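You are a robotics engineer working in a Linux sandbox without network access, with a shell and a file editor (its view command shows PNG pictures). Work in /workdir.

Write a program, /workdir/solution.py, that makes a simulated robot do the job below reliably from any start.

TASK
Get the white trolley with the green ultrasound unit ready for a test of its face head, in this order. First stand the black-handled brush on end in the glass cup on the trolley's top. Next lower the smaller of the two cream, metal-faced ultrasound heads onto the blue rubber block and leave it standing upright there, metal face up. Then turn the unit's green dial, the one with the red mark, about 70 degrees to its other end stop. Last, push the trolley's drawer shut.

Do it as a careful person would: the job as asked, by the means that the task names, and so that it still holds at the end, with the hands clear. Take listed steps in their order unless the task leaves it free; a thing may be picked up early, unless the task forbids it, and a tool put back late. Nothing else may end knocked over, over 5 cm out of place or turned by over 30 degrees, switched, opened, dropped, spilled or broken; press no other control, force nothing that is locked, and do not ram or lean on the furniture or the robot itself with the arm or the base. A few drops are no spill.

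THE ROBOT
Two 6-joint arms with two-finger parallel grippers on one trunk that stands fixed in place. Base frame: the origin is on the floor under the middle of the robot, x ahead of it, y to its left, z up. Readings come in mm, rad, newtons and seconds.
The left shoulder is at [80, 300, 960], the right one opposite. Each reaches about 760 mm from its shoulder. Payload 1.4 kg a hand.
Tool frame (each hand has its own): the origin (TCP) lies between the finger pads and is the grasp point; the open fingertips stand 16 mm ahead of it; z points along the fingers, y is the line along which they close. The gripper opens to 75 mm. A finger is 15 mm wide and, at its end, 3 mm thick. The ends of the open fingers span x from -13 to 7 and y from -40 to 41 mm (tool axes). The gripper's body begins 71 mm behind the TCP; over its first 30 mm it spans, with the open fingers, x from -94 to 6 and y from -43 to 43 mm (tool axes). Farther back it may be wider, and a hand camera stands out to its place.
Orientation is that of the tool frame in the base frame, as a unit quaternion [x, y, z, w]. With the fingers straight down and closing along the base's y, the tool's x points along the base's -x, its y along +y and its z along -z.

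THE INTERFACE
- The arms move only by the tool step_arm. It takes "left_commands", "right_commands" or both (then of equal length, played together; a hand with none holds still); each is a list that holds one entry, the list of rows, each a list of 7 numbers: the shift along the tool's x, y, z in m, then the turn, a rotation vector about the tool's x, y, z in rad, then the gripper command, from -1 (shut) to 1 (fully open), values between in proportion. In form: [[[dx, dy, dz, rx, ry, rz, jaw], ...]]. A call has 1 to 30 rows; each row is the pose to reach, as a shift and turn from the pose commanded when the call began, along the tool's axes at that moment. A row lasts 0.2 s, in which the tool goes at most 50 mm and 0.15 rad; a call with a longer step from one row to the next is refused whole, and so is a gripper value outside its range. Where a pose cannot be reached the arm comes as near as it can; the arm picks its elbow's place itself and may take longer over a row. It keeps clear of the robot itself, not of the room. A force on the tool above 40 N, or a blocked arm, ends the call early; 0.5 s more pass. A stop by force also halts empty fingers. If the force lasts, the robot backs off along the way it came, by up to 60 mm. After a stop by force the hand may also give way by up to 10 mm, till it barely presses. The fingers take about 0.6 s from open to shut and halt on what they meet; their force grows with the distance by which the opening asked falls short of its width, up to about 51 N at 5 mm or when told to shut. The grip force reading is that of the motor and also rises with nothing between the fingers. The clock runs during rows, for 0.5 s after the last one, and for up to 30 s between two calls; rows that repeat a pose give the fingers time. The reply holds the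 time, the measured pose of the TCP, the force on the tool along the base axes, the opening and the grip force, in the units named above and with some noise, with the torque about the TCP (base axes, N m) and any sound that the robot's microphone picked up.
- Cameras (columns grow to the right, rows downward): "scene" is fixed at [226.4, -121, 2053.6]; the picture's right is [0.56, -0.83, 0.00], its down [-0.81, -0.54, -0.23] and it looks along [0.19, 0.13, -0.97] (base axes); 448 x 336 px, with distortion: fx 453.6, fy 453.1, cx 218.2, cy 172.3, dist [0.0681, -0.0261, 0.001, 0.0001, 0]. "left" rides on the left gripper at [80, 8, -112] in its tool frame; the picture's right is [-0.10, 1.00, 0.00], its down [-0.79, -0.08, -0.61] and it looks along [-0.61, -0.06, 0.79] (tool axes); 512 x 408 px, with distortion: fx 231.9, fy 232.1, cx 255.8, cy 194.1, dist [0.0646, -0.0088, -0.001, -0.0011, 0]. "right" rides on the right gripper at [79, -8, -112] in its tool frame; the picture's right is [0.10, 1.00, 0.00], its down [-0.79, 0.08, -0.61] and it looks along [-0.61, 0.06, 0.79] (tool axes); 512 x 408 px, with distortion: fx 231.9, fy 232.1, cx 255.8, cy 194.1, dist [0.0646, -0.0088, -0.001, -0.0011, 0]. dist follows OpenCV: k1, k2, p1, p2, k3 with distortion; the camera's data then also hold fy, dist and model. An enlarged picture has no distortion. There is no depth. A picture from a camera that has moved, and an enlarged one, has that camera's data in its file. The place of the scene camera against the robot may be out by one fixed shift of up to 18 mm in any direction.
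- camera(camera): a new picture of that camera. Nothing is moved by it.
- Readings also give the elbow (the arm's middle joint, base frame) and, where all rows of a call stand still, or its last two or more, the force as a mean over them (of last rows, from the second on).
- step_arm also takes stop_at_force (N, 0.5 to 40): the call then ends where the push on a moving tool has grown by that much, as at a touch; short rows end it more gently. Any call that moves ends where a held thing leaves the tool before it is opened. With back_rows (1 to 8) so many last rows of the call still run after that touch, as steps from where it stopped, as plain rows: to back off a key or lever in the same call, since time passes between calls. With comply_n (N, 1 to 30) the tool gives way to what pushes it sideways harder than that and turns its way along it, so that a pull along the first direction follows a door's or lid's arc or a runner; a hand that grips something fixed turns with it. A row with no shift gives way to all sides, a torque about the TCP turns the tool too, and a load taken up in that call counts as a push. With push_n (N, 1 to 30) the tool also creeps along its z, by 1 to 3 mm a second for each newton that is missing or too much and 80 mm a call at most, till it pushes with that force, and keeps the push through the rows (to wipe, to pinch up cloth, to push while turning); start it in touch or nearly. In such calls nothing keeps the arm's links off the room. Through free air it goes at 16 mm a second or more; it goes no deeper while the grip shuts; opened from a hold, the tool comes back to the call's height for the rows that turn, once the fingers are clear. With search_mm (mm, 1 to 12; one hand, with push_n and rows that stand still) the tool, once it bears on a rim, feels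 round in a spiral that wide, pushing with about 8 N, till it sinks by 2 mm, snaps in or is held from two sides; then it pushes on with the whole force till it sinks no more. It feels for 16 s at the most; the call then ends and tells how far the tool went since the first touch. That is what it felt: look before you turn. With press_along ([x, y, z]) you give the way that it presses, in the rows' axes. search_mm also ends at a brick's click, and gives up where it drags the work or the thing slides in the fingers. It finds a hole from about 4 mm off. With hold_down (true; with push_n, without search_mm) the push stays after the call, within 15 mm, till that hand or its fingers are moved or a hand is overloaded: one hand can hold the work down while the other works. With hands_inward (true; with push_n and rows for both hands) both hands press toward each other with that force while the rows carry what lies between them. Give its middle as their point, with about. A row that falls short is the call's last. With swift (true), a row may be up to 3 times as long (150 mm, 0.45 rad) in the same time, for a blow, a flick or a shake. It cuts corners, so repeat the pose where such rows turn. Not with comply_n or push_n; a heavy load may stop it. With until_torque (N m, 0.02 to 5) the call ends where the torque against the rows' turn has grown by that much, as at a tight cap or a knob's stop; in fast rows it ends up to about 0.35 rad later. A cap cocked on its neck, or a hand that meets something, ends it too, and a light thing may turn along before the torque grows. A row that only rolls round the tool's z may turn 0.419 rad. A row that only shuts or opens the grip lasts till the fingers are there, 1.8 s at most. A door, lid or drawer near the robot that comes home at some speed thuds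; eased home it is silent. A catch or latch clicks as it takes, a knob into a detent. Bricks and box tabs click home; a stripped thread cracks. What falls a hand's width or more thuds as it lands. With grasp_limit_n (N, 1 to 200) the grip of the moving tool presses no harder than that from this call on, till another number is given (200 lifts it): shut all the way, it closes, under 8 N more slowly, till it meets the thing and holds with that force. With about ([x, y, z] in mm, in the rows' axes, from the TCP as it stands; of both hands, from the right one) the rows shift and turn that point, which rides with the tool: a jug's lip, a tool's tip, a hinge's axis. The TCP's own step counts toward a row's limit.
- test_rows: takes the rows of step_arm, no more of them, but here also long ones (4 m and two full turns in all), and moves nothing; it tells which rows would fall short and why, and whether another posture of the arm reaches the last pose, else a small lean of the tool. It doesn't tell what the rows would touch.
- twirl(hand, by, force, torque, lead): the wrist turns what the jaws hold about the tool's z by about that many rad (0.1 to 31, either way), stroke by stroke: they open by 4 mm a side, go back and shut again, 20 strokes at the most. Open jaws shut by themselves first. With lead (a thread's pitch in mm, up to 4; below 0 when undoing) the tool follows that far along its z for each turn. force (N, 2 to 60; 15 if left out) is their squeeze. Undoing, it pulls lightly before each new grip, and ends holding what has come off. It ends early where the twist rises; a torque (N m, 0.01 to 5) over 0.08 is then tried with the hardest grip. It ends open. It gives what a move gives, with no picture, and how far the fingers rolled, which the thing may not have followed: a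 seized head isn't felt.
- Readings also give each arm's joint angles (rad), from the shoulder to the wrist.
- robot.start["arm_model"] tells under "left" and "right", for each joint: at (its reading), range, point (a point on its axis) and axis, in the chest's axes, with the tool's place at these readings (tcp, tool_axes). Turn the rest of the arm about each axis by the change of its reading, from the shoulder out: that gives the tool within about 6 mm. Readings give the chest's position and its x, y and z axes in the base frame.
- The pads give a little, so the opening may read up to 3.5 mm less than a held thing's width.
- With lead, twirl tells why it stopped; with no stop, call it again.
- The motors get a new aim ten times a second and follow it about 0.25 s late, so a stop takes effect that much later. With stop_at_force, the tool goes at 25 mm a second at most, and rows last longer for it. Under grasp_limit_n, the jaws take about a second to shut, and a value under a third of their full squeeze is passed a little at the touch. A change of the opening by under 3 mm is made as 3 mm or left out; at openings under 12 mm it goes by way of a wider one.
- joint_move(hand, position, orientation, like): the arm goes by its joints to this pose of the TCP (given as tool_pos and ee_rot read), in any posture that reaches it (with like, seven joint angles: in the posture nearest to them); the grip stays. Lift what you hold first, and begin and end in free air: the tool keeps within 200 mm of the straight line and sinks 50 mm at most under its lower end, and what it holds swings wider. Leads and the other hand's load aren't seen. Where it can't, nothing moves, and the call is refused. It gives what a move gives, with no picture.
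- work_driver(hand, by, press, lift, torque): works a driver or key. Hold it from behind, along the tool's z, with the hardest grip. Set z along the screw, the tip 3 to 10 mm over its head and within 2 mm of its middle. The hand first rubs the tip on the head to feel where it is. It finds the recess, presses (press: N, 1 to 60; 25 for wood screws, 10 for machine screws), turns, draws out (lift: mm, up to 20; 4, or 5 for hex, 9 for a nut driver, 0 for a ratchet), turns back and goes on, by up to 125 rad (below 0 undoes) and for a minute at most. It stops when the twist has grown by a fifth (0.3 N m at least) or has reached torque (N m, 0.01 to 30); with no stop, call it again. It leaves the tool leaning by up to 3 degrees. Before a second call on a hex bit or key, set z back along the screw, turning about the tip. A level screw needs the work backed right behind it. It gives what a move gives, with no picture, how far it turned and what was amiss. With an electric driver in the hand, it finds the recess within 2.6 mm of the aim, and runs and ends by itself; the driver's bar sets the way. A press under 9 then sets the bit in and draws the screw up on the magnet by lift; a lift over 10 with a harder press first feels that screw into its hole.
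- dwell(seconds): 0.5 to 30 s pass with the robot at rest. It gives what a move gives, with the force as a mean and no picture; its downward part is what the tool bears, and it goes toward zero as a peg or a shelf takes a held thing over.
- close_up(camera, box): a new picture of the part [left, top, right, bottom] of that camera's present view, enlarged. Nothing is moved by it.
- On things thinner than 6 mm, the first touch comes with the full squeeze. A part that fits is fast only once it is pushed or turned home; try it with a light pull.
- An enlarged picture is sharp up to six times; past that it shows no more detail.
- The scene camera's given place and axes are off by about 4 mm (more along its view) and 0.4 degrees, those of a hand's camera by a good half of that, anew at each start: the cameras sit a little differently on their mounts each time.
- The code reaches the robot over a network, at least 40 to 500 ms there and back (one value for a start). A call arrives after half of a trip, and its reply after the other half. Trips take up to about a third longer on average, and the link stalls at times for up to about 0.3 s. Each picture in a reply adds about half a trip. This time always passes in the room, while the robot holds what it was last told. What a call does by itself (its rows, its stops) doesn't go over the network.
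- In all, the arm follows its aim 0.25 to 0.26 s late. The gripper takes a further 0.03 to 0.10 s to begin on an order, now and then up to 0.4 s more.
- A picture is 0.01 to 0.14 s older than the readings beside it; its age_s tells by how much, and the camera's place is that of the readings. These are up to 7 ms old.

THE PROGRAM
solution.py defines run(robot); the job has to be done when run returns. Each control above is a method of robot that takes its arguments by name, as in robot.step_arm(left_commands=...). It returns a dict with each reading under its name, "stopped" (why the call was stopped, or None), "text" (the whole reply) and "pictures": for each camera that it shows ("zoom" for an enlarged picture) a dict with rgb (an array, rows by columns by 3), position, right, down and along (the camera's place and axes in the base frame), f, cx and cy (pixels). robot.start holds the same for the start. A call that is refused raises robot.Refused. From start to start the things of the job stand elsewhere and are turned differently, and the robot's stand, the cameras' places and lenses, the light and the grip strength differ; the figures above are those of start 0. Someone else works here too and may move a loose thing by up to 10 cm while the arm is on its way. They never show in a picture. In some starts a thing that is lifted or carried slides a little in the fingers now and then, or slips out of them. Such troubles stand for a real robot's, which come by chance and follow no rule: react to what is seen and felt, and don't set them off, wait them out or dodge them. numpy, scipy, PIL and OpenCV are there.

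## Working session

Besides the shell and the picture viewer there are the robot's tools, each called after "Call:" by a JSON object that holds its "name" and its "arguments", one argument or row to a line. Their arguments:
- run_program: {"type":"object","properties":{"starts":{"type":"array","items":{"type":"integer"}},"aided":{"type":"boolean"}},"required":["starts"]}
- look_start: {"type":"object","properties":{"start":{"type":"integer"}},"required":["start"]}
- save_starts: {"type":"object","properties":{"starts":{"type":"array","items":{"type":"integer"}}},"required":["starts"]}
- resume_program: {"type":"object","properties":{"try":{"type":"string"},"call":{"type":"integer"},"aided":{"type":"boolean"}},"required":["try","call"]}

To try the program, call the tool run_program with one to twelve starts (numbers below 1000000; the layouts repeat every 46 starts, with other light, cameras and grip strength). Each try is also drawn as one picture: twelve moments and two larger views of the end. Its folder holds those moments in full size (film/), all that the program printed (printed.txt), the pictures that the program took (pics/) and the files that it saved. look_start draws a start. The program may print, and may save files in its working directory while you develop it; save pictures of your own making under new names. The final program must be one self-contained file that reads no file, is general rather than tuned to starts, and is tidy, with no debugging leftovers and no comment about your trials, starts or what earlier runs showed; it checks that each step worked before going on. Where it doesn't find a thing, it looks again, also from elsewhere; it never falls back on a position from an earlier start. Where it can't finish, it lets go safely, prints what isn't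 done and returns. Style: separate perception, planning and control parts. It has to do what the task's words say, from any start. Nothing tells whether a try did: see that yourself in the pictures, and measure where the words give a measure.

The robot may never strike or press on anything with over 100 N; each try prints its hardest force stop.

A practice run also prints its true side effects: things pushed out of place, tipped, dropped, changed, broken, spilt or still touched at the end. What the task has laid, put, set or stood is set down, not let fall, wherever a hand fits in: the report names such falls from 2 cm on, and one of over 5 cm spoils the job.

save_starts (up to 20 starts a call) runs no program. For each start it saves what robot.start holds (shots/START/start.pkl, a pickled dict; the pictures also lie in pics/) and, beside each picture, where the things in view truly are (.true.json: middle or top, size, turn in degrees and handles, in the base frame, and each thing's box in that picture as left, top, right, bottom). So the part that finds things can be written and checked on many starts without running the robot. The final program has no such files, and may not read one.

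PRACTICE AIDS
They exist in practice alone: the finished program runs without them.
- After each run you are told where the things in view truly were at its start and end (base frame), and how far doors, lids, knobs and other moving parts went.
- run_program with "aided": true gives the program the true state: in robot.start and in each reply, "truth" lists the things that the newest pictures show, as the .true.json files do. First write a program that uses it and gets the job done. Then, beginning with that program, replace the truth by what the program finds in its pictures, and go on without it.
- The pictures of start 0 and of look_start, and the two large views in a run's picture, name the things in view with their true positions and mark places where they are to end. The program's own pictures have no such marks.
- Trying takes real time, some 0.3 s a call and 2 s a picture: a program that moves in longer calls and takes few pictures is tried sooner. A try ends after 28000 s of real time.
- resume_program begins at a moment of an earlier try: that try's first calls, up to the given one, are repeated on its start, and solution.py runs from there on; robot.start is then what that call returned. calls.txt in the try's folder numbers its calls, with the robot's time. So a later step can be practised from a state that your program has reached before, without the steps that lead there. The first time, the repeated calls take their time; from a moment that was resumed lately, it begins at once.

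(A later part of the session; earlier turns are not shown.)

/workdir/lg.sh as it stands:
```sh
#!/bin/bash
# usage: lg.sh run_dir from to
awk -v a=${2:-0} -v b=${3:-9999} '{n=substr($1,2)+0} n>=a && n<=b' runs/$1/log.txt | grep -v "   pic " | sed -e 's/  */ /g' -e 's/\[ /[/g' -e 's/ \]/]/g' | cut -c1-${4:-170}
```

```bash
cd /workdir && ls runs | tail -20 && wc -l src/* && ./lg.sh 027_start203 0 400 220 | grep -v "align\|plan_view\|settle" | cut -c1-230 | head -150
```

```text
026_start174
026_start175
026_start177
026_start178
026_start179
026_start181
026_start182
026_start183
027_start172
027_start200
027_start201
027_start202
027_start203
027_start204
027_start205
027_start206
027_start207
027_start208
027_start209
027_start210
   112 src/1_geometry.py
   208 src/2_models.py
   287 src/3_views.py
   249 src/4_things.py
   420 src/5_planning.py
   281 src/6_control.py
   578 src/7_job.py
  2135 total
[0] TRUE mask brush ((47, 11, 770), 0, 0)
[0] TRUE stick cup ((-240, 201, 810), -90, 0)
[0] TRUE face ultrasound head ((-108, 14, 834), 23, 0)
[0] TRUE test block ((-230, 96, 783), -90, 0)
[0] TRUE ultrasound unit head dial 0.0
[0] TRUE white trolley drawer 100.0
[0] TRUE ultrasound unit power button -0.0
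[0] TRUE ultrasound unit start button -0.0
[6] travel right at [-391.1 -668.2 1041.] miss [0.7 0.1 -1.2] [0.3 0.1 -0.] w75.0 F[3.7 -0.6 2.9] dq [0.1 -0.3 -0. 0. 0.3 0.] 3.8s
[8] travel left at [-199.2 -45.3 1037.5] miss [1.8 -1.4 2.4] [-0.2 -0. 0.] w75.0 F[-3.3 3.6 -1.4] dq [0. 0.5 1.3 -0.7 -0.1 -0.1] 4.6s
[9] find_head Match(v[-113.27, 14.74] z765 s[99 99 110] f[99 78 66] e2340) 
[10] travel left at [-312.3 -2. 1031.1] miss [-2.3 -0.2 0.2] [-0. 0.1 -0.1] w75.0 F[2.5 -0.6 2.2] dq [-0.1 0.4 0.2 0.3 0.1 -0.] 5.8s
[11] find_head Match(v[-111.43, 14.39] z765 s[99 99 123] f[97 78 59] e3853) 
[12] travel left at [-45.2 -71.3 935.] miss [0.2 1. 3.5] [-0.5 -0.5 -0.2] w75.0 F[-5.9 3.3 0.] dq [-0.2 -1. -1.2 1.1 -0.4 -0.4] 4.2s
[13] find_head Match(v[-108.3, 14.26] z765 s[99 99 123] f[97 85 60] e6618) 
[14] travel left at [-395.5 153.4 1043.6] miss [0.2 -1. 0.6] [-0.2 0.1 -0.] w75.0 F[3. -1. 1.4] dq [-0.1 -0.1 -0.3 0.3 0.2 -0.1] 8.5s
[15] travel right at [-281.2 -178. 1016.8] miss [0.9 -1. -1.1] [-0.1 0.3 0.3] w75.0 F[-0.3 -0.8 0.5] dq [-0.4 0.2 -0.1 -0.2 0.7 -0.3] 5.5s
[16] find_head Match(v[-108.41, 14.47] z765 s[99 99 131] f[97 86 60] e8863) 4.9s
[17] travel right at [-308.9 -195.9 1036.] miss [-0.1 0.4 -0.3] [-0.1 0.1 0.1] w75.0 F[-1.8 -2.3 -1.8] dq [0.1 0.2 0.2 0.2 -0. 0.] 6.7s
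[18] find_head Match(v[-108.38, 14.53] z765 s[99 99 133] f[98 86 61] e10929) 5.8s
[19] travel right at [-271. -101. 938.2] miss [-0.3 -0.5 0.7] [-0.1 0. 0.1] w75.0 F[1.4 1.4 2.9] dq [-0. -0.2 0. -0.2 -0.1 -0.1] 5.9s
[20] find_head Match(v[-108.35, 14.35] z765 s[99 99 133] f[98 86 61] e13680) 9.9s
[20] find_head Match(v[-108.36, 14.32] z765 s[99 99 133] f[98 86 61] e13682) 8.1s
[20] find_block Match(v[-231.99, 94.87, -0.01] z765 s[97] f[95] e3621) 2.2s
[20] find_cup Match(v[-239.86, 203.82] z765 s[98 56 81] f[91 96 69] e8164) 4.6s
[20] find_lying_brush Match(v[87.01, 10.68, -0.0] z770 s[99 99 99 73] f[95 74 93 83] e7846) 17.5s
[24] find_drawer Match(v[102.98] z708 s[99 99] f[79 99] e316) 
[27] find_lying_brush Match(v[88.48, 10.09, -0.0] z770 s[99 99 99 80] f[99 82 93 81] e1293) 4.6s
[27] plan_brush_shift None 
[28] travel right at [-357.9 -680.9 1041.9] miss [1.8 -0.2 3.] [-0.1 -0.5 -0.2] w75.0 F[2.4 -0.7 2.8] dq [-0.1 -0.1 0.8 0.2 0. -0.2] 7.5s
[29] grip (28.0,) left at [-394.5 152.5 1043.1] w28.5 F[2.2 0.6 1.8] 2.1s
[30] travel left at [-33.4 -14. 852.8] miss [-1.2 -0.6 3.7] [-0.2 -0.5 -0.1] w28.5 F[-7.1 2.8 1.] dq [0.1 -1.3 -1.8 1. -0.1 -0.1] 8.5s
[31] find_lying_brush Match(v[83.66, 9.53, -0.0] z770 s[99 99 99 52] f[99 86 97 83] e3446) 
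[33] line left at [-21.4 -1. 801.4] miss [1.6 1. 0.9] [0.2 -0.4 0.1] w28.5 F[-7.1 1.4 0.9] 4.9s
[34] find_lying_brush Match(v[87.62, 10.09, 0.0] z770 s[95 99 99 37] f[98 68 50 81] e2421) 
[35] line left at [-16.7 -0.4 790.3] miss [-2.5 -5. 8.7] [0.5 0.6 -0.6] w28.5 F[-10.4 0.6 4.4] 3.2s
[36] TRUE mask brush ((48, 11, 770), 0, 0)
[36] grip (15,) left at [-13. 3.5 786.9] w15.5 F[-1.4 -1.2 1.3] 
[37] line left at [-13.6 3.6 785.6] miss [0.7 -1. 4.] [-0.1 -0.2 -0.1] w15.2 F[2.5 -1.7 6.4] 2.5s
[38] TRUE mask brush ((50, 12, 772), 0, 29)
[38] grip (0, 35) left at [-11.5 2. 787.1] w8.1 F[-1.9 -0.3 5.2] 2.7s
[39] TRUE mask brush ((25, -5, 821), 0, 30)
[39] line left at [-34.6 -13.3 837.3] miss [-1.7 1.1 -11.8] [0.3 0.9 0.] w8.1 F[7.5 -1.7 -1.4] 5.4s
[39] pinch_brush bd1 Plan(c7.9 clr6 p[-13.4 2.7 783.6] z[50.2 43.1 -75.]) 42.1s
[40] TRUE mask brush ((-251, -25, 953), -43, 66)
[41] TRUE mask brush ((-257, 213, 965), -32, 84)
[41] travel left at [-269. 204.3 1025.] miss [0. -0.7 -6.8] [-0.3 1.1 -0.3] w8.1 F[3.9 -1.4 -0.3] dq [-0. 0.7 0.5 0.2 -0.3 0.2] 19.6s
[43] find_held Match(v[1.71, -0.93, -0.34, 0.03] z1047 s[48 99 99 42] f[95 78 95 77] e1011) 
[43] find_cup Match(v[-238.16, 203.53] z765 s[74 14 53] f[93 99 64] e432) 
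[44] TRUE mask brush ((-248, 206, 863), -35, 82)
[44] line left at [-260.2 197.8 920.5] miss [-1.1 -0.4 -1.4] [-0.5 0.1 -0.2] w8.1 F[0.4 0.5 1.5] 8.1s
[45] TRUE mask brush ((-256, 210, 848), -36, 79)
[45] grip (28.0,) left at [-259.9 197.8 920.2] w28.1 F[-0.8 1.1 2.6] 2.0s
[48] find_standing_brush Match(v[18.57, -25.53, -21.96, 14.37] z921 s[99 99 99 73] f[92 71 45 73] e3825) 
[52] find_head Match(v[-109.41, 12.57] z765 s[99 99 133] f[99 71 64] e1953) 
[52] plan_head Move(c1.4 left Plan(c1.0 clr14 p[-110.1 11.4 878.2] z[41. 70.9 -57.4]) Plan(c0.4 clr14 p[-263.4 40.5 957.2] z[41. 70.9 -57.4])) 
[53] grip (70.0,) left at [-267.6 150.8 959.1] w70.0 F[-0.6 0.1 -0.3] 2.9s
[54] travel left at [-144.1 -49.5 927.5] miss [0.8 -0.6 0.6] [-0.3 -0.3 0.1] w70.0 F[-4.5 3.3 -0.8] dq [-0. -0. 0.1 0.1 0.1 0.2] 8.6s
[55] find_head Match(v[-107.88, 14.16] z765 s[91 99 109] f[99 89 64] e4080) 
[56] line left at [-126.3 -16.8 902.9] miss [-0.6 -0. 0.6] [0.2 -0. 0.] w70.0 F[0. -1.7 2.7] 2.9s
[57] find_head Match(v[-107.77, 14.52] z765 s[89 99 104] f[99 92 64] e4456) 
[58] line left at [-109.9 12.9 877.8] miss [-1.4 -0.5 -0.3] [0.1 0.3 -0.1] w70.0 F[-2.2 0.9 0.7] 2.9s
[59] grip (0, 35) left at [-109.7 12.7 876.7] w48.7 F[-1.8 1.1 1.] 2.6s
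[60] TRUE face ultrasound head ((-107, 14, 898), 23, 0)
[60] line left at [-108.2 13.7 940.7] miss [1.5 1. -0.4] [0.1 0.1 -0.] w48.7 F[4. -0.9 -2.2] 4.8s
[61] find_held Match(v[-0.11, -0.66, -1.2, -0.02] z829 s[87 75 66] f[99 99 62] e2544) 
[62] TRUE face ultrasound head ((-107, 15, 899), 23, 1)
[62] line left at [-108.6 14.9 941.6] miss [-0.4 1. 0.8] [0.3 -0. 0.2] w48.7 F[-1.5 -0.5 -3.7] 3.6s
[63] TRUE face ultrasound head ((-231, 94, 900), 23, 1)
[63] line left at [-232.7 94.5 941.3] miss [0.5 0.5 0.5] [0.4 -0.3 0.1] w48.7 F[4.9 -3.2 -0.3] 7.3s
[64] travel right at [-178.3 -94.5 994.2] miss [-2.2 0.7 3.] [0.4 -0.2 0.] w75.0 F[-3.6 -2.2 0.] dq [0.2 -0.7 -0.9 0.8 -0. -0.3] 8.5s
[67] find_held Match(v[0.64, -0.42, 0.4, 0.02] z829 s[95 75 71] f[97 79 70] e4748) 
[67] find_block Match(v[-231.4, 94.15, -0.0] z765 s[87] f[95] e1787) 
[67] review_head off 1.0 lean 0.9 4.9s
[68] TRUE face ultrasound head ((-231, 96, 871), 23, 1)
[68] line left at [-232.6 95.7 912.9] miss [0. 1. 1.6] [0.1 -0.3 -0.2] w48.7 F[0.9 -1.2 1.1] 6.8s
[69] TRUE face ultrasound head ((-232, 96, 870), 23, 1)
[69] line left at [-232.8 95.7 911.2] miss [-0.2 1. -0.1] [0.1 0.2 0.2] w48.7 F[-2.5 2.5 1.2] 3.7s
[71] find_held Match(v[0.19, 0.28, -0.51, 0.0] z800 s[92 75 66] f[95 84 72] e4437) 
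[71] find_block Match(v[-230.8, 94.26, 0.01] z765 s[69] f[93] e1429) 
[71] review_head off 1.9 lean 0.8 4.6s
[72] TRUE face ultrasound head ((-232, 95, 870), 23, 0)
[72] grip (70.0,) left at [-232.5 94.3 911.8] w69.7 F[-2.6 0.9 0.5] 5.1s
[73] REPLY None None ['left hand out of reach, approached as far as the arm can: row 8 (row 8: the arm would meet the other arm; short by 9.0 mm and 0.0 rad)']
[73] PRINT Setback: the left arm was stopped: a pose was out of its reach
[76] find_head Match(v[-171.18, 210.1] z765 s[99 94 88] f[99 0 47] e685) 
[76] REFUSED joint_move it found no way there; nothing moved
[77] travel left at [-392.8 151. 1046.6] miss [-0.1 -2.6 4.2] [0.1 -1.2 -0.1] w69.7 F[-0.1 -0.4 -2.4] dq [-0.3 1.1 0. -0.1 0.3 -0.3] 7.8s
[78] travel right at [-308.8 -40.6 1013.1] miss [1.5 -1.4 -4.3] [-0.5 0.4 0.1] w75.0 F[0.7 1.1 -1.4] dq [-0.3 -0.4 -0. 0.2 -0.4 -0.1] 4.9s
[82] find_head Match(v[-179.01, 169.28] z765 s[91 97 115] f[79 90 51] e1651) 
[83] travel right at [-357.6 -681.3 1037.5] miss [-0.1 0.7 -2.5] [0.4 0.1 0.1] w75.0 F[2.6 -0.3 2.8] dq [0.1 0. 0.6 -0.3 0.3 0.1] 7.1s
[85] travel left at [-369.6 -29.5 943.6] miss [-0.3 0.2 -3.1] [-0.3 0.1 -0.] w69.7 F[-0.2 0.3 0.3] dq [-0. 0.1 0.5 1.1 -0.3 -0.3] 5.7s
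[88] find_head Match(v[-164.55, 126.49] z765 s[85 91 106] f[85 88 58] e1570) 
[88] plan_head None 
[88] PRINT Setback: the head is out of reach
[91] find_head Match(v[-169.47, 135.94] z765 s[82 93 112] f[91 92 47] e1175) 
[92] travel left at [-392.5 151.4 1043.] miss [0.3 -2. 1.] [-0.1 -0.1 -0.3] w69.7 F[-2.5 -1.5 -3.5] dq [-0.4 0.1 0.1 0.2 0.1 -0.1] 5.7s
[93] travel right at [-257.8 -68.5 959.6] miss [-1. -1. -2.8] [-0.4 0.3 -0.2] w75.0 F[-1. -2. 1.6] dq [0.1 0.1 0.2 -0.3 0.2 -0.3] 5.8s
[98] find_head Match(v[-221.11, 199.01] z765 s[54 99 104] f[81 85 51] e2053) 
[99] travel right at [-355.6 -681.3 1042.9] miss [1.8 0.7 2.9] [-0.3 -1. 0.3] w75.0 F[0.2 0.8 -0.3] dq [-0.2 0.5 0.2 -0.3 0.2 -0.1] 7.2s
[100] travel left at [-323.8 86.1 1015.6] miss [-0. -0.3 0.1] [-0.2 -0.2 0.] w69.7 F[0.4 0.6 1.3] dq [0.1 0.2 0.2 0.2 0.2 0.2] 5.1s
[104] find_head Match(v[-198.25, 115.49] z765 s[80 99 108] f[78 79 52] e1149) 
[105] travel left at [-393.5 153.2 1041.9] miss [-0.8 -0.4 -0.1] [0. 0.1 0.1] w69.7 F[-2.7 -0.4 -2.6] dq [0.1 -0.1 -0.1 0.1 0.1 -0.1] 6.5s
[106] travel right at [-280.7 -136.6 1025.3] miss [-0.6 0.6 2.1] [-0.1 0.1 0.1] w75.0 F[-1.7 -4.1 -1.5] dq [0.1 0.1 0.7 -0.7 0.1 -0.] 5.1s
[109] find_head Match(v[-196.35, 204.7] z765 s[88 99 102] f[94 93 60] e1748) 
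[109] find_fallen_head Match(v[-203.45, 348.05, 4.57] z780 s[99 99 135] f[43 30 60] e730) 6.5s
[109] plan_head None 
[109] PRINT Setback: the head is out of reach
[110] travel right at [-359.2 -681.5 1040.9] miss [-1.8 0.4 1.] [-0.2 0.2 0.1] w75.0 F[3.1 0.5 2.9] dq [-0.1 0.3 0.1 0.3 0.3 -0.] 11.9s
[114] find_head Match(v[-197.97, 84.29] z765 s[88 99 109] f[72 70 49] e966) 
[115] travel right at [-206.5 -35.5 950.3] miss [-0.7 0.6 3.1] [0.3 0.2 -0.1] w75.0 F[-2.7 -3.7 1.] dq [0.1 -0.3 0. 0.1 -0.1 -0.4] 7.3s
[118] find_head Match(v[-277.27, 240.92] z765 s[68 99 100] f[85 55 47] e1863) 
[119] travel right at [-357.6 -680.4 1038.1] miss [-0.6 1.3 -1.5] [-0.1 0.5 0.2] w75.0 F[3.7 1.2 0.3] dq [-0.4 -0.1 0.3 0.1 0.3 0.2] 9.7s
[120] travel left at [-322.4 132.2 1093.3] miss [-1.6 -0.2 1.3] [0.3 0.1 -0.3] w69.7 F[-0.6 2.2 -1.8] dq [0.1 0.3 0. -0.3 0.1 0.3] 2.4s
[124] find_head Match(v[-210.26, 87.67] z765 s[80 99 115] f[76 58 55] e1039) 
[125] travel left at [-392.6 152.9 1041.4] miss [0. -0.7 -0.8] [-0.5 0.2 0.2] w69.7 F[0. -0.5 0.1] dq [0.1 0.3 -0.1 0.2 0.4 0.1] 3.5s
[126] travel right at [-227. -86.6 982.8] miss [-0. 0.8 2.4] [0.1 -0.2 0.2] w75.0 F[-1.7 -2.2 0.5] dq [0.1 0. 0.6 -0.4 -0. -0.2] 5.4s
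[129] find_head Match(v[-221.27, 143.35] z765 s[96 99 111] f[61 82 49] e1814) 
[129] find_fallen_head Match(v[-191.12, 267.67, 4.87] z780 s[89 70 66] f[42 67 52] e907) 6.1s
[130] travel right at [-357.3 -682. 1039.8] miss [0.1 -0.2 0.] [0.1 0.2 0.] w75.0 F[2.6 0.4 2.2] dq [0.1 -0.3 -0.3 0.3 -0.1 0.1] 11.6s
[131] travel left at [-301.4 -30. 1011.6] miss [-0.1 -0.4 -3.2] [0.4 0.3 -0.1] w69.7 F[-0.6 1.6 0.5] dq [0.2 0.3 0.4 0.2 0.2 0.1] 4.8s
[134] find_head Match(v[-191.85, 148.41] z765 s[81 99 115] f[90 81 59] e1659) 
[134] find_fallen_head Match(v[251.83, 51.31, 1.82] z780 s[83 12 52] f[95 1 57] e731) 5.3s
[134] plan_head Move(c2.6 left Plan(c0.8 clr16 p[-193.2 148.4 878.2] z[81.9 0. -57.4]) Plan(c1.8 clr7 p[-293.5 94.3 957.2] z[81.9 0. -57.4])) 
[135] grip (70.0,) left at [-301.5 -30.4 1011.7] w69.7 F[-0.6 1. -0.2] 6.8s
[136] TRUE mask brush ((-267, 218, 847), -22, 87)
[136] TRUE stick cup ((-250, 213, 810), -80, 0)
[136] TRUE face ultrasound head ((-188, 155, 812), -168, 113)
[136] travel left at [-263.1 147.7 926.8] miss [-0.3 -0.7 -0.1] [-0.2 0.1 -0.] w69.7 F[2.9 0.9 0.9] dq [-0. 0. -0.1 -0.3 0.1 -0.1] 6.8s
[137] find_head Match(v[-207.66, 148.16] z765 s[82 99 102] f[36 99 48] e1208) 
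[139] find_head Match(v[-175.83, 160.51] z765 s[4 0 4] f[0 0 53] e4) 
[139] PRINT Setback: the head is not where it was
[142] find_head Match(v[-267.28, 160.3] z765 s[84 99 95] f[67 85 52] e1240) 
[143] travel left at [-392.5 154. 1041.8] miss [0.2 0.4 -0.5] [-0. 0.4 -0.1] w69.7 F[-2.5 0.2 -2.7] dq [-0. 0.4 0.2 0.2 0.1 0.1] 5.3s
[144] travel right at [-283.4 -43.7 1000.1] miss [-1.2 0.5 3.6] [-0. -0.1 0.2] w75.0 F[-4.6 -6.2 -2.8] dq [0.1 0.2 1.2 -1. -0. -0.1] 6.3s
[149] find_head Match(v[-194.31, 103.67] z765 s[82 99 114] f[41 90 38] e464) 
[150] travel right at [-359.7 -682. 1040.7] miss [-2.6 -0.2 0.7] [-0.2 0.1 0.2] w75.0 F[2.7 0.8 1.2] dq [0.1 0.5 0.2 0.2 0.1 0.3] 7.5s
[151] travel left at [-350.8 197.8 956.2] miss [0. -0.3 -1.5] [-0. 0.2 0.1] w69.7 F[0.6 3.4 2.5] dq [-0.1 0. 0.2 0.3 -0.2 0.2] 4.7s
[155] find_head Match(v[-259.53, 164.55] z765 s[88 99 120] f[67 81 49] e1030) 
[156] travel left at [-393.6 154.2 1043.4] miss [-1. 0.9 0.6] [0.2 0.2 0.1] w69.7 F[-0.5 1.1 -2.5] dq [-0.1 -0. 0.1 0.2 0.2 0.] 5.6s
[157] travel right at [-192.4 -70.1 1001.4] miss [-0.5 -0.2 8.9] [0.9 -0.6 0.1] w75.0 F[0.7 -0.2 0.3] dq [-0. -1.1 -0.6 0.5 0.1 0.] 6.4s
[160] find_head Match(v[-210.35, 152.24] z765 s[98 99 114] f[48 29 55] e861) 
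[160] find_fallen_head Match(v[-207.84, 347.04, 4.59] z780 s[99 99 133] f[43 25 63] e1098) 5.0s
[161] travel right at [-357.6 -682.5 1037.2] miss [0.2 0. -1.1] [-0.2 0.2 0.1] w75.0 F[2.6 -0.2 1.6] dq [-0.2 -0. 0.3 -0.2 0.3 0.] 12.4s
[162] travel left at [-355.5 -42.6 1020.] miss [1.3 -0.3 -1.9] [0.1 0.3 -0.1] w69.7 F[1.1 0.9 1.2] dq [-0.2 0.3 0.1 0.5 -0.1 0.6] 4.8s
[165] find_head Match(v[-197.02, 116.44] z765 s[79 99 108] f[54 77 47] e579) 
[165] find_fallen_head Match(v[265.08, 14.17, 1.49] z780 s[99 81 84] f[99 53 48] e668) 5.0s
[166] travel left at [-392.9 152.4 1042.8] miss [0.2 -0.8 0.3] [-0.2 -0.2 0.2] w69.7 F[-0.1 -1.2 -1.4] dq [-0. 0.1 0. -0. 0.2 0.3] 10.8s
[167] travel right at [-164.4 -60.5 830.3] miss [-0.3 2.9 4.2] [0.5 -0.5 0.2] w75.0 F[-4.1 -7.5 -1.] dq [0.2 -0.4 -0.2 0.6 0.1 -0.] 6.3s
[170] find_head Match(v[-208.59, 152.09] z765 s[97 75 83] f[49 75 51] e508) 
```

```bash
cd /workdir && cat src/7_job.py
```

```text
# ======================================================================================================================
# The job
# ======================================================================================================================

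STRIP = np.array([[-230, 200, 850], [-230, 100, 805], [-190, 10, 890], [-190, 10, 790]])
LEDGE = np.array([[-120, 20, 770], [0, 20, 770], [120, 20, 770], [230, 20, 770]])
UNDER_EDGE = LEDGE + (0, 60, 0)
Looks = namedtuple('Looks', 'finders shown fit glimpse middle')
LOOKS = {'head': Looks([find_head, find_fallen_head], (.3, .3, .45), (.78, .45, .53), np.inf, 90),
         'block': Looks([find_block], .55, .75, .55, 30),
         'cup': Looks([find_cup], (.75, .4, .7), (.72, 0, .58), .55, 60),
         'brush': Looks([find_lying_brush], (.25, .3, 0, .2), (.6, .35, 0, .5), .85, 100)}
HELD = {'brush': (BRUSH, (.3, 0, 0, .2), (.6, 0, 0, .5)), 'head': (HEAD, (.3, .2, .4), (.55, .3, .45))}


class Job:
    def __init__(self, robot):
        self.rng, readings = np.random.default_rng(0), dict(robot.start)
        self.hands = {side: Hand(robot, side, readings) for side in ('left', 'right')}
        self.eyes = Eyes(robot, self.hands, self.screens, self.rng)
        self.things, self.handled, self.drawer = {}, set(), None
        self.posts = {side: [] for side in self.hands}
        self.delivered, self.bristles_down, self.dial_way = set(), False, None

    # ---- moving about

    def other(self, hand):
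        return self.hands['left' if hand.side == 'right' else 'right']

    def planner(self, hand, opening=None, other_at_rest=False):
        room, other = obstacles(self.things, self.drawer or 0), self.other(hand)
        if self.drawer is None:
            room['unseen'] = [[-280, 280, KNOB[Y] - DRAWER_TRAVEL, 0, 0, TOP - 20, 0]]
        if self.is_lost('head'):
            room['lost'] = [[-280, 280, -15, 260, TOP, TOP + HEAD_HEIGHT, 0]]
        planner = Planner(hand.arm, self.eyes.calibration, room,
                          (other.arm, other.arm.rest if other_at_rest else other.joints()),
                          hand.width() if opening is None else opening)
        return planner.holding(*hand.hold[:2]) if hand.hold else planner

    def planners(self, opening):
        return [self.planner(hand, opening, True) for hand in self.hands.values()]

    def margin(self, hand):
        return (55, 35, 25)[min(self.eyes.aligned[hand.side], 2)]

    def travel(self, hand, goal, pace=0.85):
        hand.restate_aim()
        planner = self.planner(hand)
        for extra in (15, 0, -12) if hand.hold else (5, -3, -12):
            route = planner.route(hand.joints(), goal, self.margin(hand) + extra, self.rng)
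            if route is not None:
                return hand.travel(route, pace)
        raise Setback(f'there is no way for the {hand.side} arm')

    def rest(self, hand):
        """Takes an empty hand out of the other's way."""
        if not hand.hold and np.abs(hand.joints() - hand.arm.rest).max() > 8 * DEG:
            self.travel(hand, hand.arm.rest)

    def take_post(self, hand, targets, but=None, **wishes):
        """Brings a hand to where its camera sees the targets."""
        self.rest(self.other(hand))
        plan = plan_view(self.planner(hand), hand.joints(), np.array(targets, float), np.r_[SOLIDS, self.screens(but)],
                         self.margin(hand) + 5, self.posts[hand.side][-4:], self.rng, **wishes)
        if plan:
            self.posts[hand.side].append(plan.joints[0])
            self.travel(hand, plan.joints[0])
        return plan is not None

    def start_on(self, hand, plan, opening):
        """Brings a hand to the first pose of a plan."""
        self.rest(self.other(hand))
        hand.grip(opening)
        self.travel(hand, plan.joints[0])

    # ---- looking

    def middle(self, name):
        return carry(self.things[name], [(0, 0, LOOKS[name].middle)])[0]

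    def finder(self, name):
        return LOOKS[name].finders[-1 if name in self.things and lies(self.things[name]) else 0]

    def screens(self, but=None):
        """Boxes round the known things, as they block the view."""
        sizes = {'head': (20, HEAD_HEIGHT), 'block': (42, BLOCK_HEIGHT), 'cup': (26, CUP_HEIGHT)}
        frames = self.things | {h.hold.name: h.tool() @ h.hold.pose for h in self.hands.values() if h.hold}
        boxes = [post(*frame[:3, 3], frame[Z, 3] + sizes[name][1], 0, sizes[name][0])[:6]
                 for name, frame in frames.items() if name != but and name in sizes and not lies(frame)]
        return np.reshape(boxes + list(drawer_walls(self.drawer) if self.drawer and but != 'drawer' else []), (-1, 6))

    def spot(self, name, views, lost=False, lenience=0.):
        """Notes where a thing is, if these views show it anywhere."""
        looks, views = LOOKS[name], [view.behind(self.screens(name)) for view in views]
        if not views:
            return False
        finders = looks.finders if lost else [self.finder(name)]
        match = max((finder(views, self.rng) for finder in finders), key=lambda found: found.score)
        sure = match.sure(np.subtract(looks.shown, 0 if name in HELD else lenience), looks.fit)
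        if sure:
            self.things[name] = match.pose
        return sure

    def confirm(self, name, views):
        """Whether these views show a thing close to its known place. A clear sight, unlike a glimpse, refines that."""
        looks, views = LOOKS[name], [view.behind(self.screens(name)) for view in views]
        match = self.finder(name)(views, self.rng, self.things[name]) if views else None
        if not match or length(carry(match.pose, [looks.middle * UP])[0] - self.middle(name)) > 16:
            return False
        if match.sure(looks.shown, looks.fit):
            self.things[name] = match.pose
            return True
        return match.shown[0] > .25 and match.fit[0] > looks.glimpse

    def locate(self, name):
        """Finds a thing afresh: where it was, else all over the trolley, from other places too if need be."""
        areas = [np.r_[LEDGE, UNDER_EDGE], STRIP] if name == 'brush' else [STRIP, LEDGE]
        if name in self.handled:
            areas.insert(1, grid((-170, 0, 170), [-15 - self.drawer / 2], [TRAY]))
        near = [[self.middle(name)]] * 3 if name in self.things else []
        free = [hand for hand in self.hands.values() if not hand.hold]
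        for attempt, targets in enumerate(near + [area for area in areas for _ in free] * 2):
            lost = attempt >= len(near)
            if attempt:
                self.take_post(free[attempt % len(free)], targets, name)
            views = self.eyes.views(np.mean(targets, 0), 400 if lost else 170)
            if self.spot(name, views, lost and name in self.handled, min(0.1 * attempt, 0.4)):
                return self.things[name]
        if name not in self.handled:
            raise Trouble(f'the {name} was not found')
        self.widen_drawer(f'the {name} was not found')
        return self.locate(name)

    def glances(self, what, targets, span, hand, **wishes):
        """Yields views of the targets: from where the cameras are, then from one other place after another."""
        for attempt in range(7):
            if attempt:
                self.take_post(hand if attempt % 2 else self.other(hand), targets, what, distance=(170, 350), **wishes)
            yield [view.behind(self.screens(what)) for view in self.eyes.views(np.mean(targets, 0), span)]

    def inspect(self, what, finder, targets, span, shown, fit, hand):
        """Matches a shape near the targets; None if no view shows it."""
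        for attempt, views in enumerate(self.glances(what, targets, span, hand)):
            match = finder(views, self.rng) if views else None
            if match and match.sure(shown, np.multiply(fit, 1 if attempt < 5 else 0.9)):
                return match
        return None

    def read_dial(self, hand):
        for views in self.glances('dial', [DIAL], 40, hand, along=FRONT):
            angle = find_mark(views)
            if angle is not None:
                return angle
        raise Trouble("the dial's mark was not seen")

    def read_drawer(self, hand):
        out = 160 if self.drawer is None else self.drawer
        match = self.inspect('drawer', find_drawer, [KNOB - (0, out * part, 0) for part in (0.5, 1)], 100 + out / 2,
                             (.6, .3), (.7, .7), hand)
        if not match:
            raise Trouble("the drawer's knob was not seen")
        self.drawer = max(match.values[0], 0)
        return match.values[0]

    def find_trolley(self):
        for withdraw in (Hand.rise, Hand.swing_out):
            for hand in self.hands.values():
                withdraw(hand)
            if self.eyes.find_trolley() or self.eyes.find_trolley():
                return
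        raise Trouble('the trolley was not found')

    def survey(self):
        """Lets each arm learn its errors from several views of the trolley, and finds the things."""
        views = []
        for hand in self.hands.values():
            for targets in [np.r_[STRIP[2:], LEDGE], STRIP, LEDGE] * 2:
                if self.eyes.aligned[hand.side] < 3 and self.take_post(hand, targets, distance=(220, 520)):
                    views += self.eyes.views(targets.mean(0), 1000, [hand.side])
                    self.spot('head', views)
        for name in LOOKS:
            if not self.spot(name, views):
                self.locate(name)
        self.read_drawer(self.hands['right'])

    # ---- holding

    def holder(self, name):
        return next((hand for hand in self.hands.values() if hand.hold and hand.hold.name == name), None)

    def is_lost(self, name):
        return name not in self.things and not self.holder(name)

    def close_in(self, hand, name, pick, opening, gap):
        """Comes up to a thing in two stages, looking at it anew from each; returns the path to where it now is."""
        planned, tools = self.things[name], pick.tools
        body = carry(planned, BALLS[name][:, :3])
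        self.start_on(hand, pick, opening)
        self.handled.add(name)
        self.delivered.discard(name)
        for stage in range(2):
            if stage:
                hand.line(pose(place=gap * unit(tools[0, :3, 3] - tools[-1, :3, 3])) @ tools[-1], 0.35, 3)
            cameras = [hand.side], [self.other(hand).side, 'scene']
            if not any(self.confirm(name, self.eyes.views(self.middle(name), 170, names)) for names in cameras):
                raise Setback(f'the {name} is not where it was')
            change = self.things[name] @ inverse(planned)
            if length(carry(change, body) - body).max() > 12:
                raise Setback(f'the {name} has been moved')
            tools = change @ pick.tools
        return tools

    def grasp(self, hand, name, tools, opening):
        """Shuts the fingers at the end of a path. A thing that lay on its side is drawn clear of edges and lifted."""
        hand.grip(0, 35)
        frame = self.things.pop(name)
        held = inverse(tools[-1]) @ frame
        hand.hold = Hold(name, held, tools @ held, opening)
        self.check_hold(hand)
        if lies(frame):
            hand.line(shift(y=-overhang(name, frame)) @ [shift(z=6) @ tools[-1], tools[0]], 0.3)
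            self.check_hold(hand)

    def check_hold(self, hand):
        if not hand.has_hold():
            raise Setback(f'the {hand.hold.name} is not in the fingers')

    def review_hold(self, hand, views):
        """Notes how the held thing now lies in the fingers, if the views show it."""
        self.check_hold(hand)
        shape, shown, fit = HELD[hand.hold.name]
        views = [view.behind(self.screens(hand.hold.name)) for view in views]
        match = find_held(views, shape, hand.tool(), hand.hold.pose, self.rng) if views else None
        if match and match.sure(shown, fit):
            hand.hold = hand.hold._replace(pose=inverse(hand.tool()) @ match.pose)

    def release(self, hand):
        """Opens the fingers and draws them back."""
        name, held, _, opening = hand.hold
        self.things[name], hand.hold = hand.tool() @ held, None
        hand.grip(opening)
        hand.retreat(60 if name == 'brush' else 75)

    def put_down(self, hand, tools):
        """Sets the held thing down along a path like the one for picking it up."""
        self.rest(self.other(hand))
        self.travel(hand, self.planner(hand).joints(tools[0])[0], 0.5)
        hand.line(shift(z=12) @ tools[-1], 0.3, 3)
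        hand.line(shift(z=-4) @ tools[-1], 0.15)
        self.release(hand)

    def put_back(self, hand):
        self.put_down(hand, hand.hold.way_back @ inverse(hand.hold.pose))

    # ---- the brush

    def pinch_brush(self, hand, pick):
        """The fingertips feel for the board twice, wide and then nearly shut, so that they close below the middle.

        A leaning hand aims a little beyond the brush, so that its higher finger comes down behind it."""
        tools = self.close_in(hand, 'brush', pick, BRUSH_OPENING, 18)
        low = shift(*6 * tools[-1, Z, Y] * tools[-1, :2, Y], -2) @ tools[-1]
        hand.line(low, 0.15)
        hand.grip(15)
        hand.line(low, 0.15, force=-3 * UP)
        self.grasp(hand, 'brush', tools, BRUSH_OPENING)

    def brush_drags(self):
        return [plan_brush_drag(planner, self.things['brush']) for planner in self.planners(0)]

    def drag_brush(self):
        """Draws the brush away from the unit under shut fingertips."""
        for looked in (False, True):
            plan, hand = self.choose('brush', self.brush_drags())
            self.start_on(hand, plan, 0)
            if not looked:
                self.locate('brush')
        hand.line(plan.tools[1], 0.25, 2)
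        hand.line(shift(z=-8) @ plan.tools[2], 0.12)
        hand.line(shift(y=-6, z=-6) @ plan.tools[3], 0.12, force=FRONT - 3 * UP)
        self.things['brush'] = plan.tools[3] @ inverse(plan.tools[2]) @ self.things['brush']
        hand.line(plan.tools[4], 0.3)

    def take_brush(self):
        """Picks up the brush for the cup; if that goes badly from where it lies, it is first brought elsewhere."""
        for attempt in range(6):
            brush = self.locate('brush')
            scene = self.planners(BRUSH_OPENING), brush, self.things['cup']
            upright, upended, shifted = plan_brush(*scene, False), None, None
            if not upright or upright.cost > 6:
                upended, shifted = plan_brush(*scene, True), attempt < 4 and plan_brush_shift(*scene)
            move = cheapest([upright, upended, shifted])
            cramped = move and (move is upended or move.pick.cost > 12) and self.middle('brush')[Y] > 35
            if not move and in_drawer(brush):
                self.widen_drawer('the brush is out of reach')
            elif not move or cramped and attempt < 3 and any(self.brush_drags()):
                self.drag_brush()
            else:
                hand, self.bristles_down = self.hands[move.side], move is upended
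                self.pinch_brush(hand, move.pick)
                if move is not shifted:
                    return hand
                self.put_down(hand, move.place.tools)
        raise Trouble('the brush could not be brought within reach')

    def stand_brush(self):
        if self.is_lost('brush') and 'brush' in self.delivered and self.brush_stands(self.hands['left']):
            return
        hand = self.holder('brush') or self.take_brush()
        for _ in range(5):
            place = plan_brush_place(self.planner(hand, BRUSH_OPENING, True), self.things['cup'], hand.hold.pose,
                                     self.bristles_down, hand.joints())
            if not place:
                self.put_back(hand)
                raise Setback('the brush, as it was held, could not go into the cup')
            end = hand.hold.pose @ brush_end(self.bristles_down)
            off = length((hand.tool() @ end - place.tools[0] @ end)[:3, 3])
            if off < 12 and np.abs(hand.joints() - place.joints[0]).max() < 0.4:
                break
            self.rest(self.other(hand))
            self.travel(hand, place.joints[0], 0.5)
            views = self.eyes.views(self.middle('cup') + 70 * UP, 190)
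            self.review_hold(hand, views)
            if not self.confirm('cup', views):
                self.locate('cup')
        else:
            raise Setback('the brush could not be brought over the cup')
        self.rest(self.other(hand))
        self.delivered.add('brush')
        hand.line(place.tools[[0, -2]], 0.25, 3)
        self.check_hold(hand)
        self.release(hand)
        if not self.brush_stands(hand):
            self.things.pop('brush')
            raise Setback('the brush is not standing in the cup')

    def brush_stands(self, hand):
        """Bristles down, the ferrule is inside the amber glass, where its colour doesn't tell."""
        def finder(views, rng):
            match = find_standing_brush(views, self.things['cup'], self.bristles_down, rng)
            return match if match.score > 900 else None

        gold = 0 if self.bristles_down else .5
        match = self.inspect('cup', finder, [self.middle('cup') + 60 * UP], 150, (.2, gold, 0, .2),
                             (.25 if gold else .4, gold, 0, .58), hand)
        if match:
            self.things['brush'] = match.pose
        return match is not None

    # ---- the head

    def take_head(self):
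        head = self.locate('head')
        opening = NECK_OPENING if lies(head) else HEAD_OPENING
        move = plan_head(self.planners(opening), head, self.things['block'])
        if not move and in_drawer(head):
            self.widen_drawer('the head is out of reach')
            return self.take_head()
        if not move:
            raise Setback('the head is out of reach')
        hand = self.hands[move.side]
        tools = self.close_in(hand, 'head', move.pick, opening, 42)
        hand.line(tools[-1], 0.25, 2.5)
        self.grasp(hand, 'head', tools, opening)
        return hand

    def head_path(self, hand):
        """The held head's way onto the block. If none sets out from where it is, it is brought over the block first."""
        _, held, _, opening = hand.hold
        planner, head, block = self.planner(hand, opening), hand.tool() @ held, self.things['block']
        place = None if lies(head) else plan_head_carry(planner, head, block, held)
        if not place:
            self.rest(self.other(hand))
            place = plan_head_place(self.planner(hand, opening), block, held, hand.joints())
            if not place:
                self.put_back(hand)
                raise Setback('the head, as it was held, could not go onto the block')
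            self.travel(hand, place.joints[0], 0.4)
        return place.tools

    def review_head(self, hand):
        """Looks at the block and the held head; returns how far the head is off and how much it leans."""
        middle = self.middle('block') + 90 * UP
        views = self.eyes.views(middle, 130, [self.other(hand).side]) + self.eyes.views(middle, 170, [hand.side])
        self.review_hold(hand, views)
        if not self.confirm('block', views):
            self.locate('block')
        head = hand.tool() @ hand.hold.pose
        return length((head - self.things['block'])[:2, 3]), np.arccos(min(head[Z, Z], 1))

    def set_head(self):
        if self.is_lost('head') and 'head' in self.delivered and self.head_stands(self.hands['left']):
            return
        hand = self.holder('head') or self.take_head()
        hand.line(self.head_path(hand)[1], 0.25)
        self.review_hold(hand, self.eyes.views(carry(hand.tool() @ hand.hold.pose, [70 * UP])[0], 170, [hand.side]))
        for first in (True, False, False, False, False, False):
            tools = self.head_path(hand)
            hand.line(tools[1], 0.25, 4)
            self.delivered.add('head')
            hand.line(tools[2:4] if first else tools[3], 0.3, 2.5)
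            if first:
                self.take_post(self.other(hand), self.middle('block') + np.outer((0, 70, 150), UP), 'head',
                               along=hand.tool()[:3, Y])
            off, lean = self.review_head(hand)
            if off < 10 and lean < 2.5 * DEG:
                down = shift(z=TOP + BLOCK_HEIGHT - (hand.tool() @ hand.hold.pose)[Z, 3]) @ hand.tool()
                for handed_over in (0, WEIGHTS['head']):
                    hand.line(shift(z=-2) @ down, 0.12, force=-handed_over * UP)
                off, lean = self.review_head(hand)
                if off < 18 and lean < 3.5 * DEG:
                    break
        else:
            raise Setback('the head could not be brought upright over the block')
        self.release(hand)
        if not self.head_stands(hand):
            self.things.pop('head')
            raise Setback('the head is not standing on the block')

    def head_stands(self, hand):
        def finder(views, rng):
            return find_head(views, rng, z=TOP + BLOCK_HEIGHT)

        match = self.inspect('head', finder, [self.middle('block') + 100 * UP], 150, *LOOKS['head'][1:3], hand)
        if match:
            self.things['head'] = match.pose
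        return match is not None and length((match.pose - self.things['block'])[:2, 3]) < 32

    # ---- the dial and the drawer

    def choose(self, what, plans):
        """The cheapest of the two arms' plans, and that arm."""
        options = [(plan, hand) for plan, hand in zip(plans, self.hands.values()) if plan]
        if not options:
            raise Trouble(f'the {what} is out of reach')
        return min(options, key=lambda option: option[0].cost)

    def twist_dial(self, hand, plan):
        self.start_on(hand, plan, DIAL_OPENING)
        hand.line(plan.tools[1] @ shift(z=-22), 0.3, 3)
        self.eyes.views(DIAL, 1000, [hand.side])
        hand.line(plan.tools[1], 0.15, 2.5)
        if not WIDTHS['dial'][0] < hand.grip(0, 25) < WIDTHS['dial'][1]:
            raise Setback('the dial is not in the fingers')
        hand.line(plan.tools[2:-1], 0.5)
        hand.grip(DIAL_OPENING)
        hand.line(plan.tools[-1], 0.25)

    def rub_dial(self, hand, plan, force):
        """Rolls the dial under the edge of a finger that bears down on it with that force."""
        self.start_on(hand, plan, RUB_OPENING)
        hand.line(plan.tools[1], 0.15, 2)
        hand.line(plan.tools[2], 0.1)
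        hand.line(hand.tool(), 0.25, force=-force * UP)
        hand.line(plan.tools[3], 0.1, force=force * (unit(plan.tools[3, :3, 3] - plan.tools[2, :3, 3]) / 2 - UP))
        hand.line(plan.tools[4:], 0.2)

    def turn_dial(self):
        """The mark sweeps evenly about upright. It is stroked across until the dial clicks or goes no further."""
        angle, stalls, force = self.read_dial(self.hands['right']), 0, 6
        way = self.dial_way = self.dial_way or -np.sign(angle)
        for _ in range(9):
            stroke = np.clip(DIAL_SWEEP / 2 - way * angle, 0, DIAL_SWEEP - 6 * DEG) + 20 * DEG
            twists = [plan_dial(planner, way * stroke) for planner in self.planners(DIAL_OPENING)]
            plans = twists if any(twists) else [plan_dial_rub(planner, way) for planner in self.planners(RUB_OPENING)]
            plan, hand = self.choose('dial', plans)
            clicks = hand.clicks
            if any(twists):
                self.twist_dial(hand, plan)
            else:
                self.rub_dial(hand, plan, force)
            before, angle = angle, self.read_dial(hand)
            stalls = stalls + 1 if way * (angle - before) < 6 * DEG else 0
            force = min(force + 3 * stalls, 15)
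            if way * angle > DIAL_SWEEP / 2 - 12 * DEG and (hand.clicks > clicks or stalls > 1):
                return
        raise Trouble('the dial does not go to its other stop')

    def widen_drawer(self, trouble):
        """Pulls the drawer further out, to get at what has fallen into it; if it is out already, that is trouble."""
        more = min(WIDE_OPEN - self.drawer, 55)
        if more < 20:
            raise Trouble(trouble)
        plan, hand = self.choose('drawer', [plan_drawer_pull(p, self.drawer, more) for p in self.planners(0)])
        self.start_on(hand, plan, 0)
        hand.line(plan.tools[2], 0.25, 3)
        for extra in (4, 20, 40):
            hand.line(shift(y=-extra) @ plan.tools[3], 0.2)
            if hand.tool()[Y, 3] < plan.tools[3][Y, 3] + 10:
                break
        hand.line(shift(y=hand.tool()[Y, 3] + 20 - plan.tools[4][Y, 3]) @ plan.tools[4:], 0.25)
        before, self.drawer = self.drawer, self.drawer + more
        moved = shift(y=before - self.read_drawer(hand))
        self.things.update({name: moved @ frame for name, frame in self.things.items() if in_drawer(frame)})
        if self.drawer < before + 10:
            raise Setback('the drawer did not come out')

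    def shut_drawer(self):
        """Pushes ever harder until the catch clicks, and then looks from afar."""
        out = self.read_drawer(self.hands['right'])
        self.drawer = 0.
        planners, self.drawer = self.planners(0), out
        plan, hand = self.choose('drawer', [plan_drawer(planner, out) for planner in planners])
        self.start_on(hand, plan, 0)
        clicks = hand.clicks
        for beyond in (-15, 6, 16, 28, 42, 58):
            hand.line(shift(y=beyond) @ plan.tools[-1], 0.25 if beyond < 0 else 0.12)
            if hand.clicks > clicks or hand.force() > 30:
                break
        self.drawer = max(plan.tools[-1][Y, 3] - hand.tool()[Y, 3], 0)
        felt_home = hand.clicks > clicks or self.drawer < 3
        hand.line(shift(y=-50 - self.drawer) @ plan.tools[-1], 0.3)
        self.rest(hand)
        if self.read_drawer(hand) > (15 if felt_home else 6):
            raise Setback('the drawer is not shut')

    # ---- after a setback, and at the end

    def back_off(self):
        """Opens fingers that, given time to shut, hold nothing of use, and draws them back."""
        for hand in self.hands.values():
            if hand.has_hold():
                hand.grip(0)
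            if hand.opening < BRUSH_OPENING and not hand.has_hold():
                hand.hold = None
                hand.grip(min(hand.width() + BRUSH_OPENING, OPEN))
                hand.retreat(50)

    def clear_hands(self):
        for hand in self.hands.values():
            if hand.hold:
                self.put_back(hand)
        for hand in self.hands.values():
            self.rest(hand)

    def last_look(self):
        """Checks that the later steps have left the brush and the head standing."""
        for name, stands in (('brush', self.brush_stands), ('head', self.head_stands)):
            if not stands(self.hands['left']):
                raise Trouble(f'the {name} is no longer seen standing in its place')

    def persist(self, step):
        """Carries out a step, trying again after setbacks; if one comes twice running, from the very start."""
        setbacks = []
        for attempt in range(10):
            try:
                if attempt:
                    self.back_off()
                if attempt > 1 and setbacks[-1] == setbacks[-2]:
                    self.clear_hands()
                return step()
            except Setback as setback:
                setbacks.append(str(setback))
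                print(f'Setback: {setback}')
        raise Trouble('no attempt worked')


def run(robot):
    job, failures = Job(robot), (Trouble, Setback, robot.Refused)
    steps = [('stand the brush in the cup', job.stand_brush), ('set the face head on the block', job.set_head),
             ('turn the dial', job.turn_dial), ('shut the drawer', job.shut_drawer),
             ('see that it all still holds', job.last_look)]
    try:
        job.find_trolley()
        job.persist(job.survey)
        while steps:
            job.persist(steps[0][1])
            steps.pop(0)
        print('The job is done.')
    except failures as trouble:
        print(f'Stopped: {trouble}. Not done:', '; '.join(name for name, _ in steps))
    try:
        if job.eyes.calibration:
            job.back_off()
            job.persist(job.clear_hands)
    except failures as trouble:
        print(f'The hands could not be cleared: {trouble}')
```

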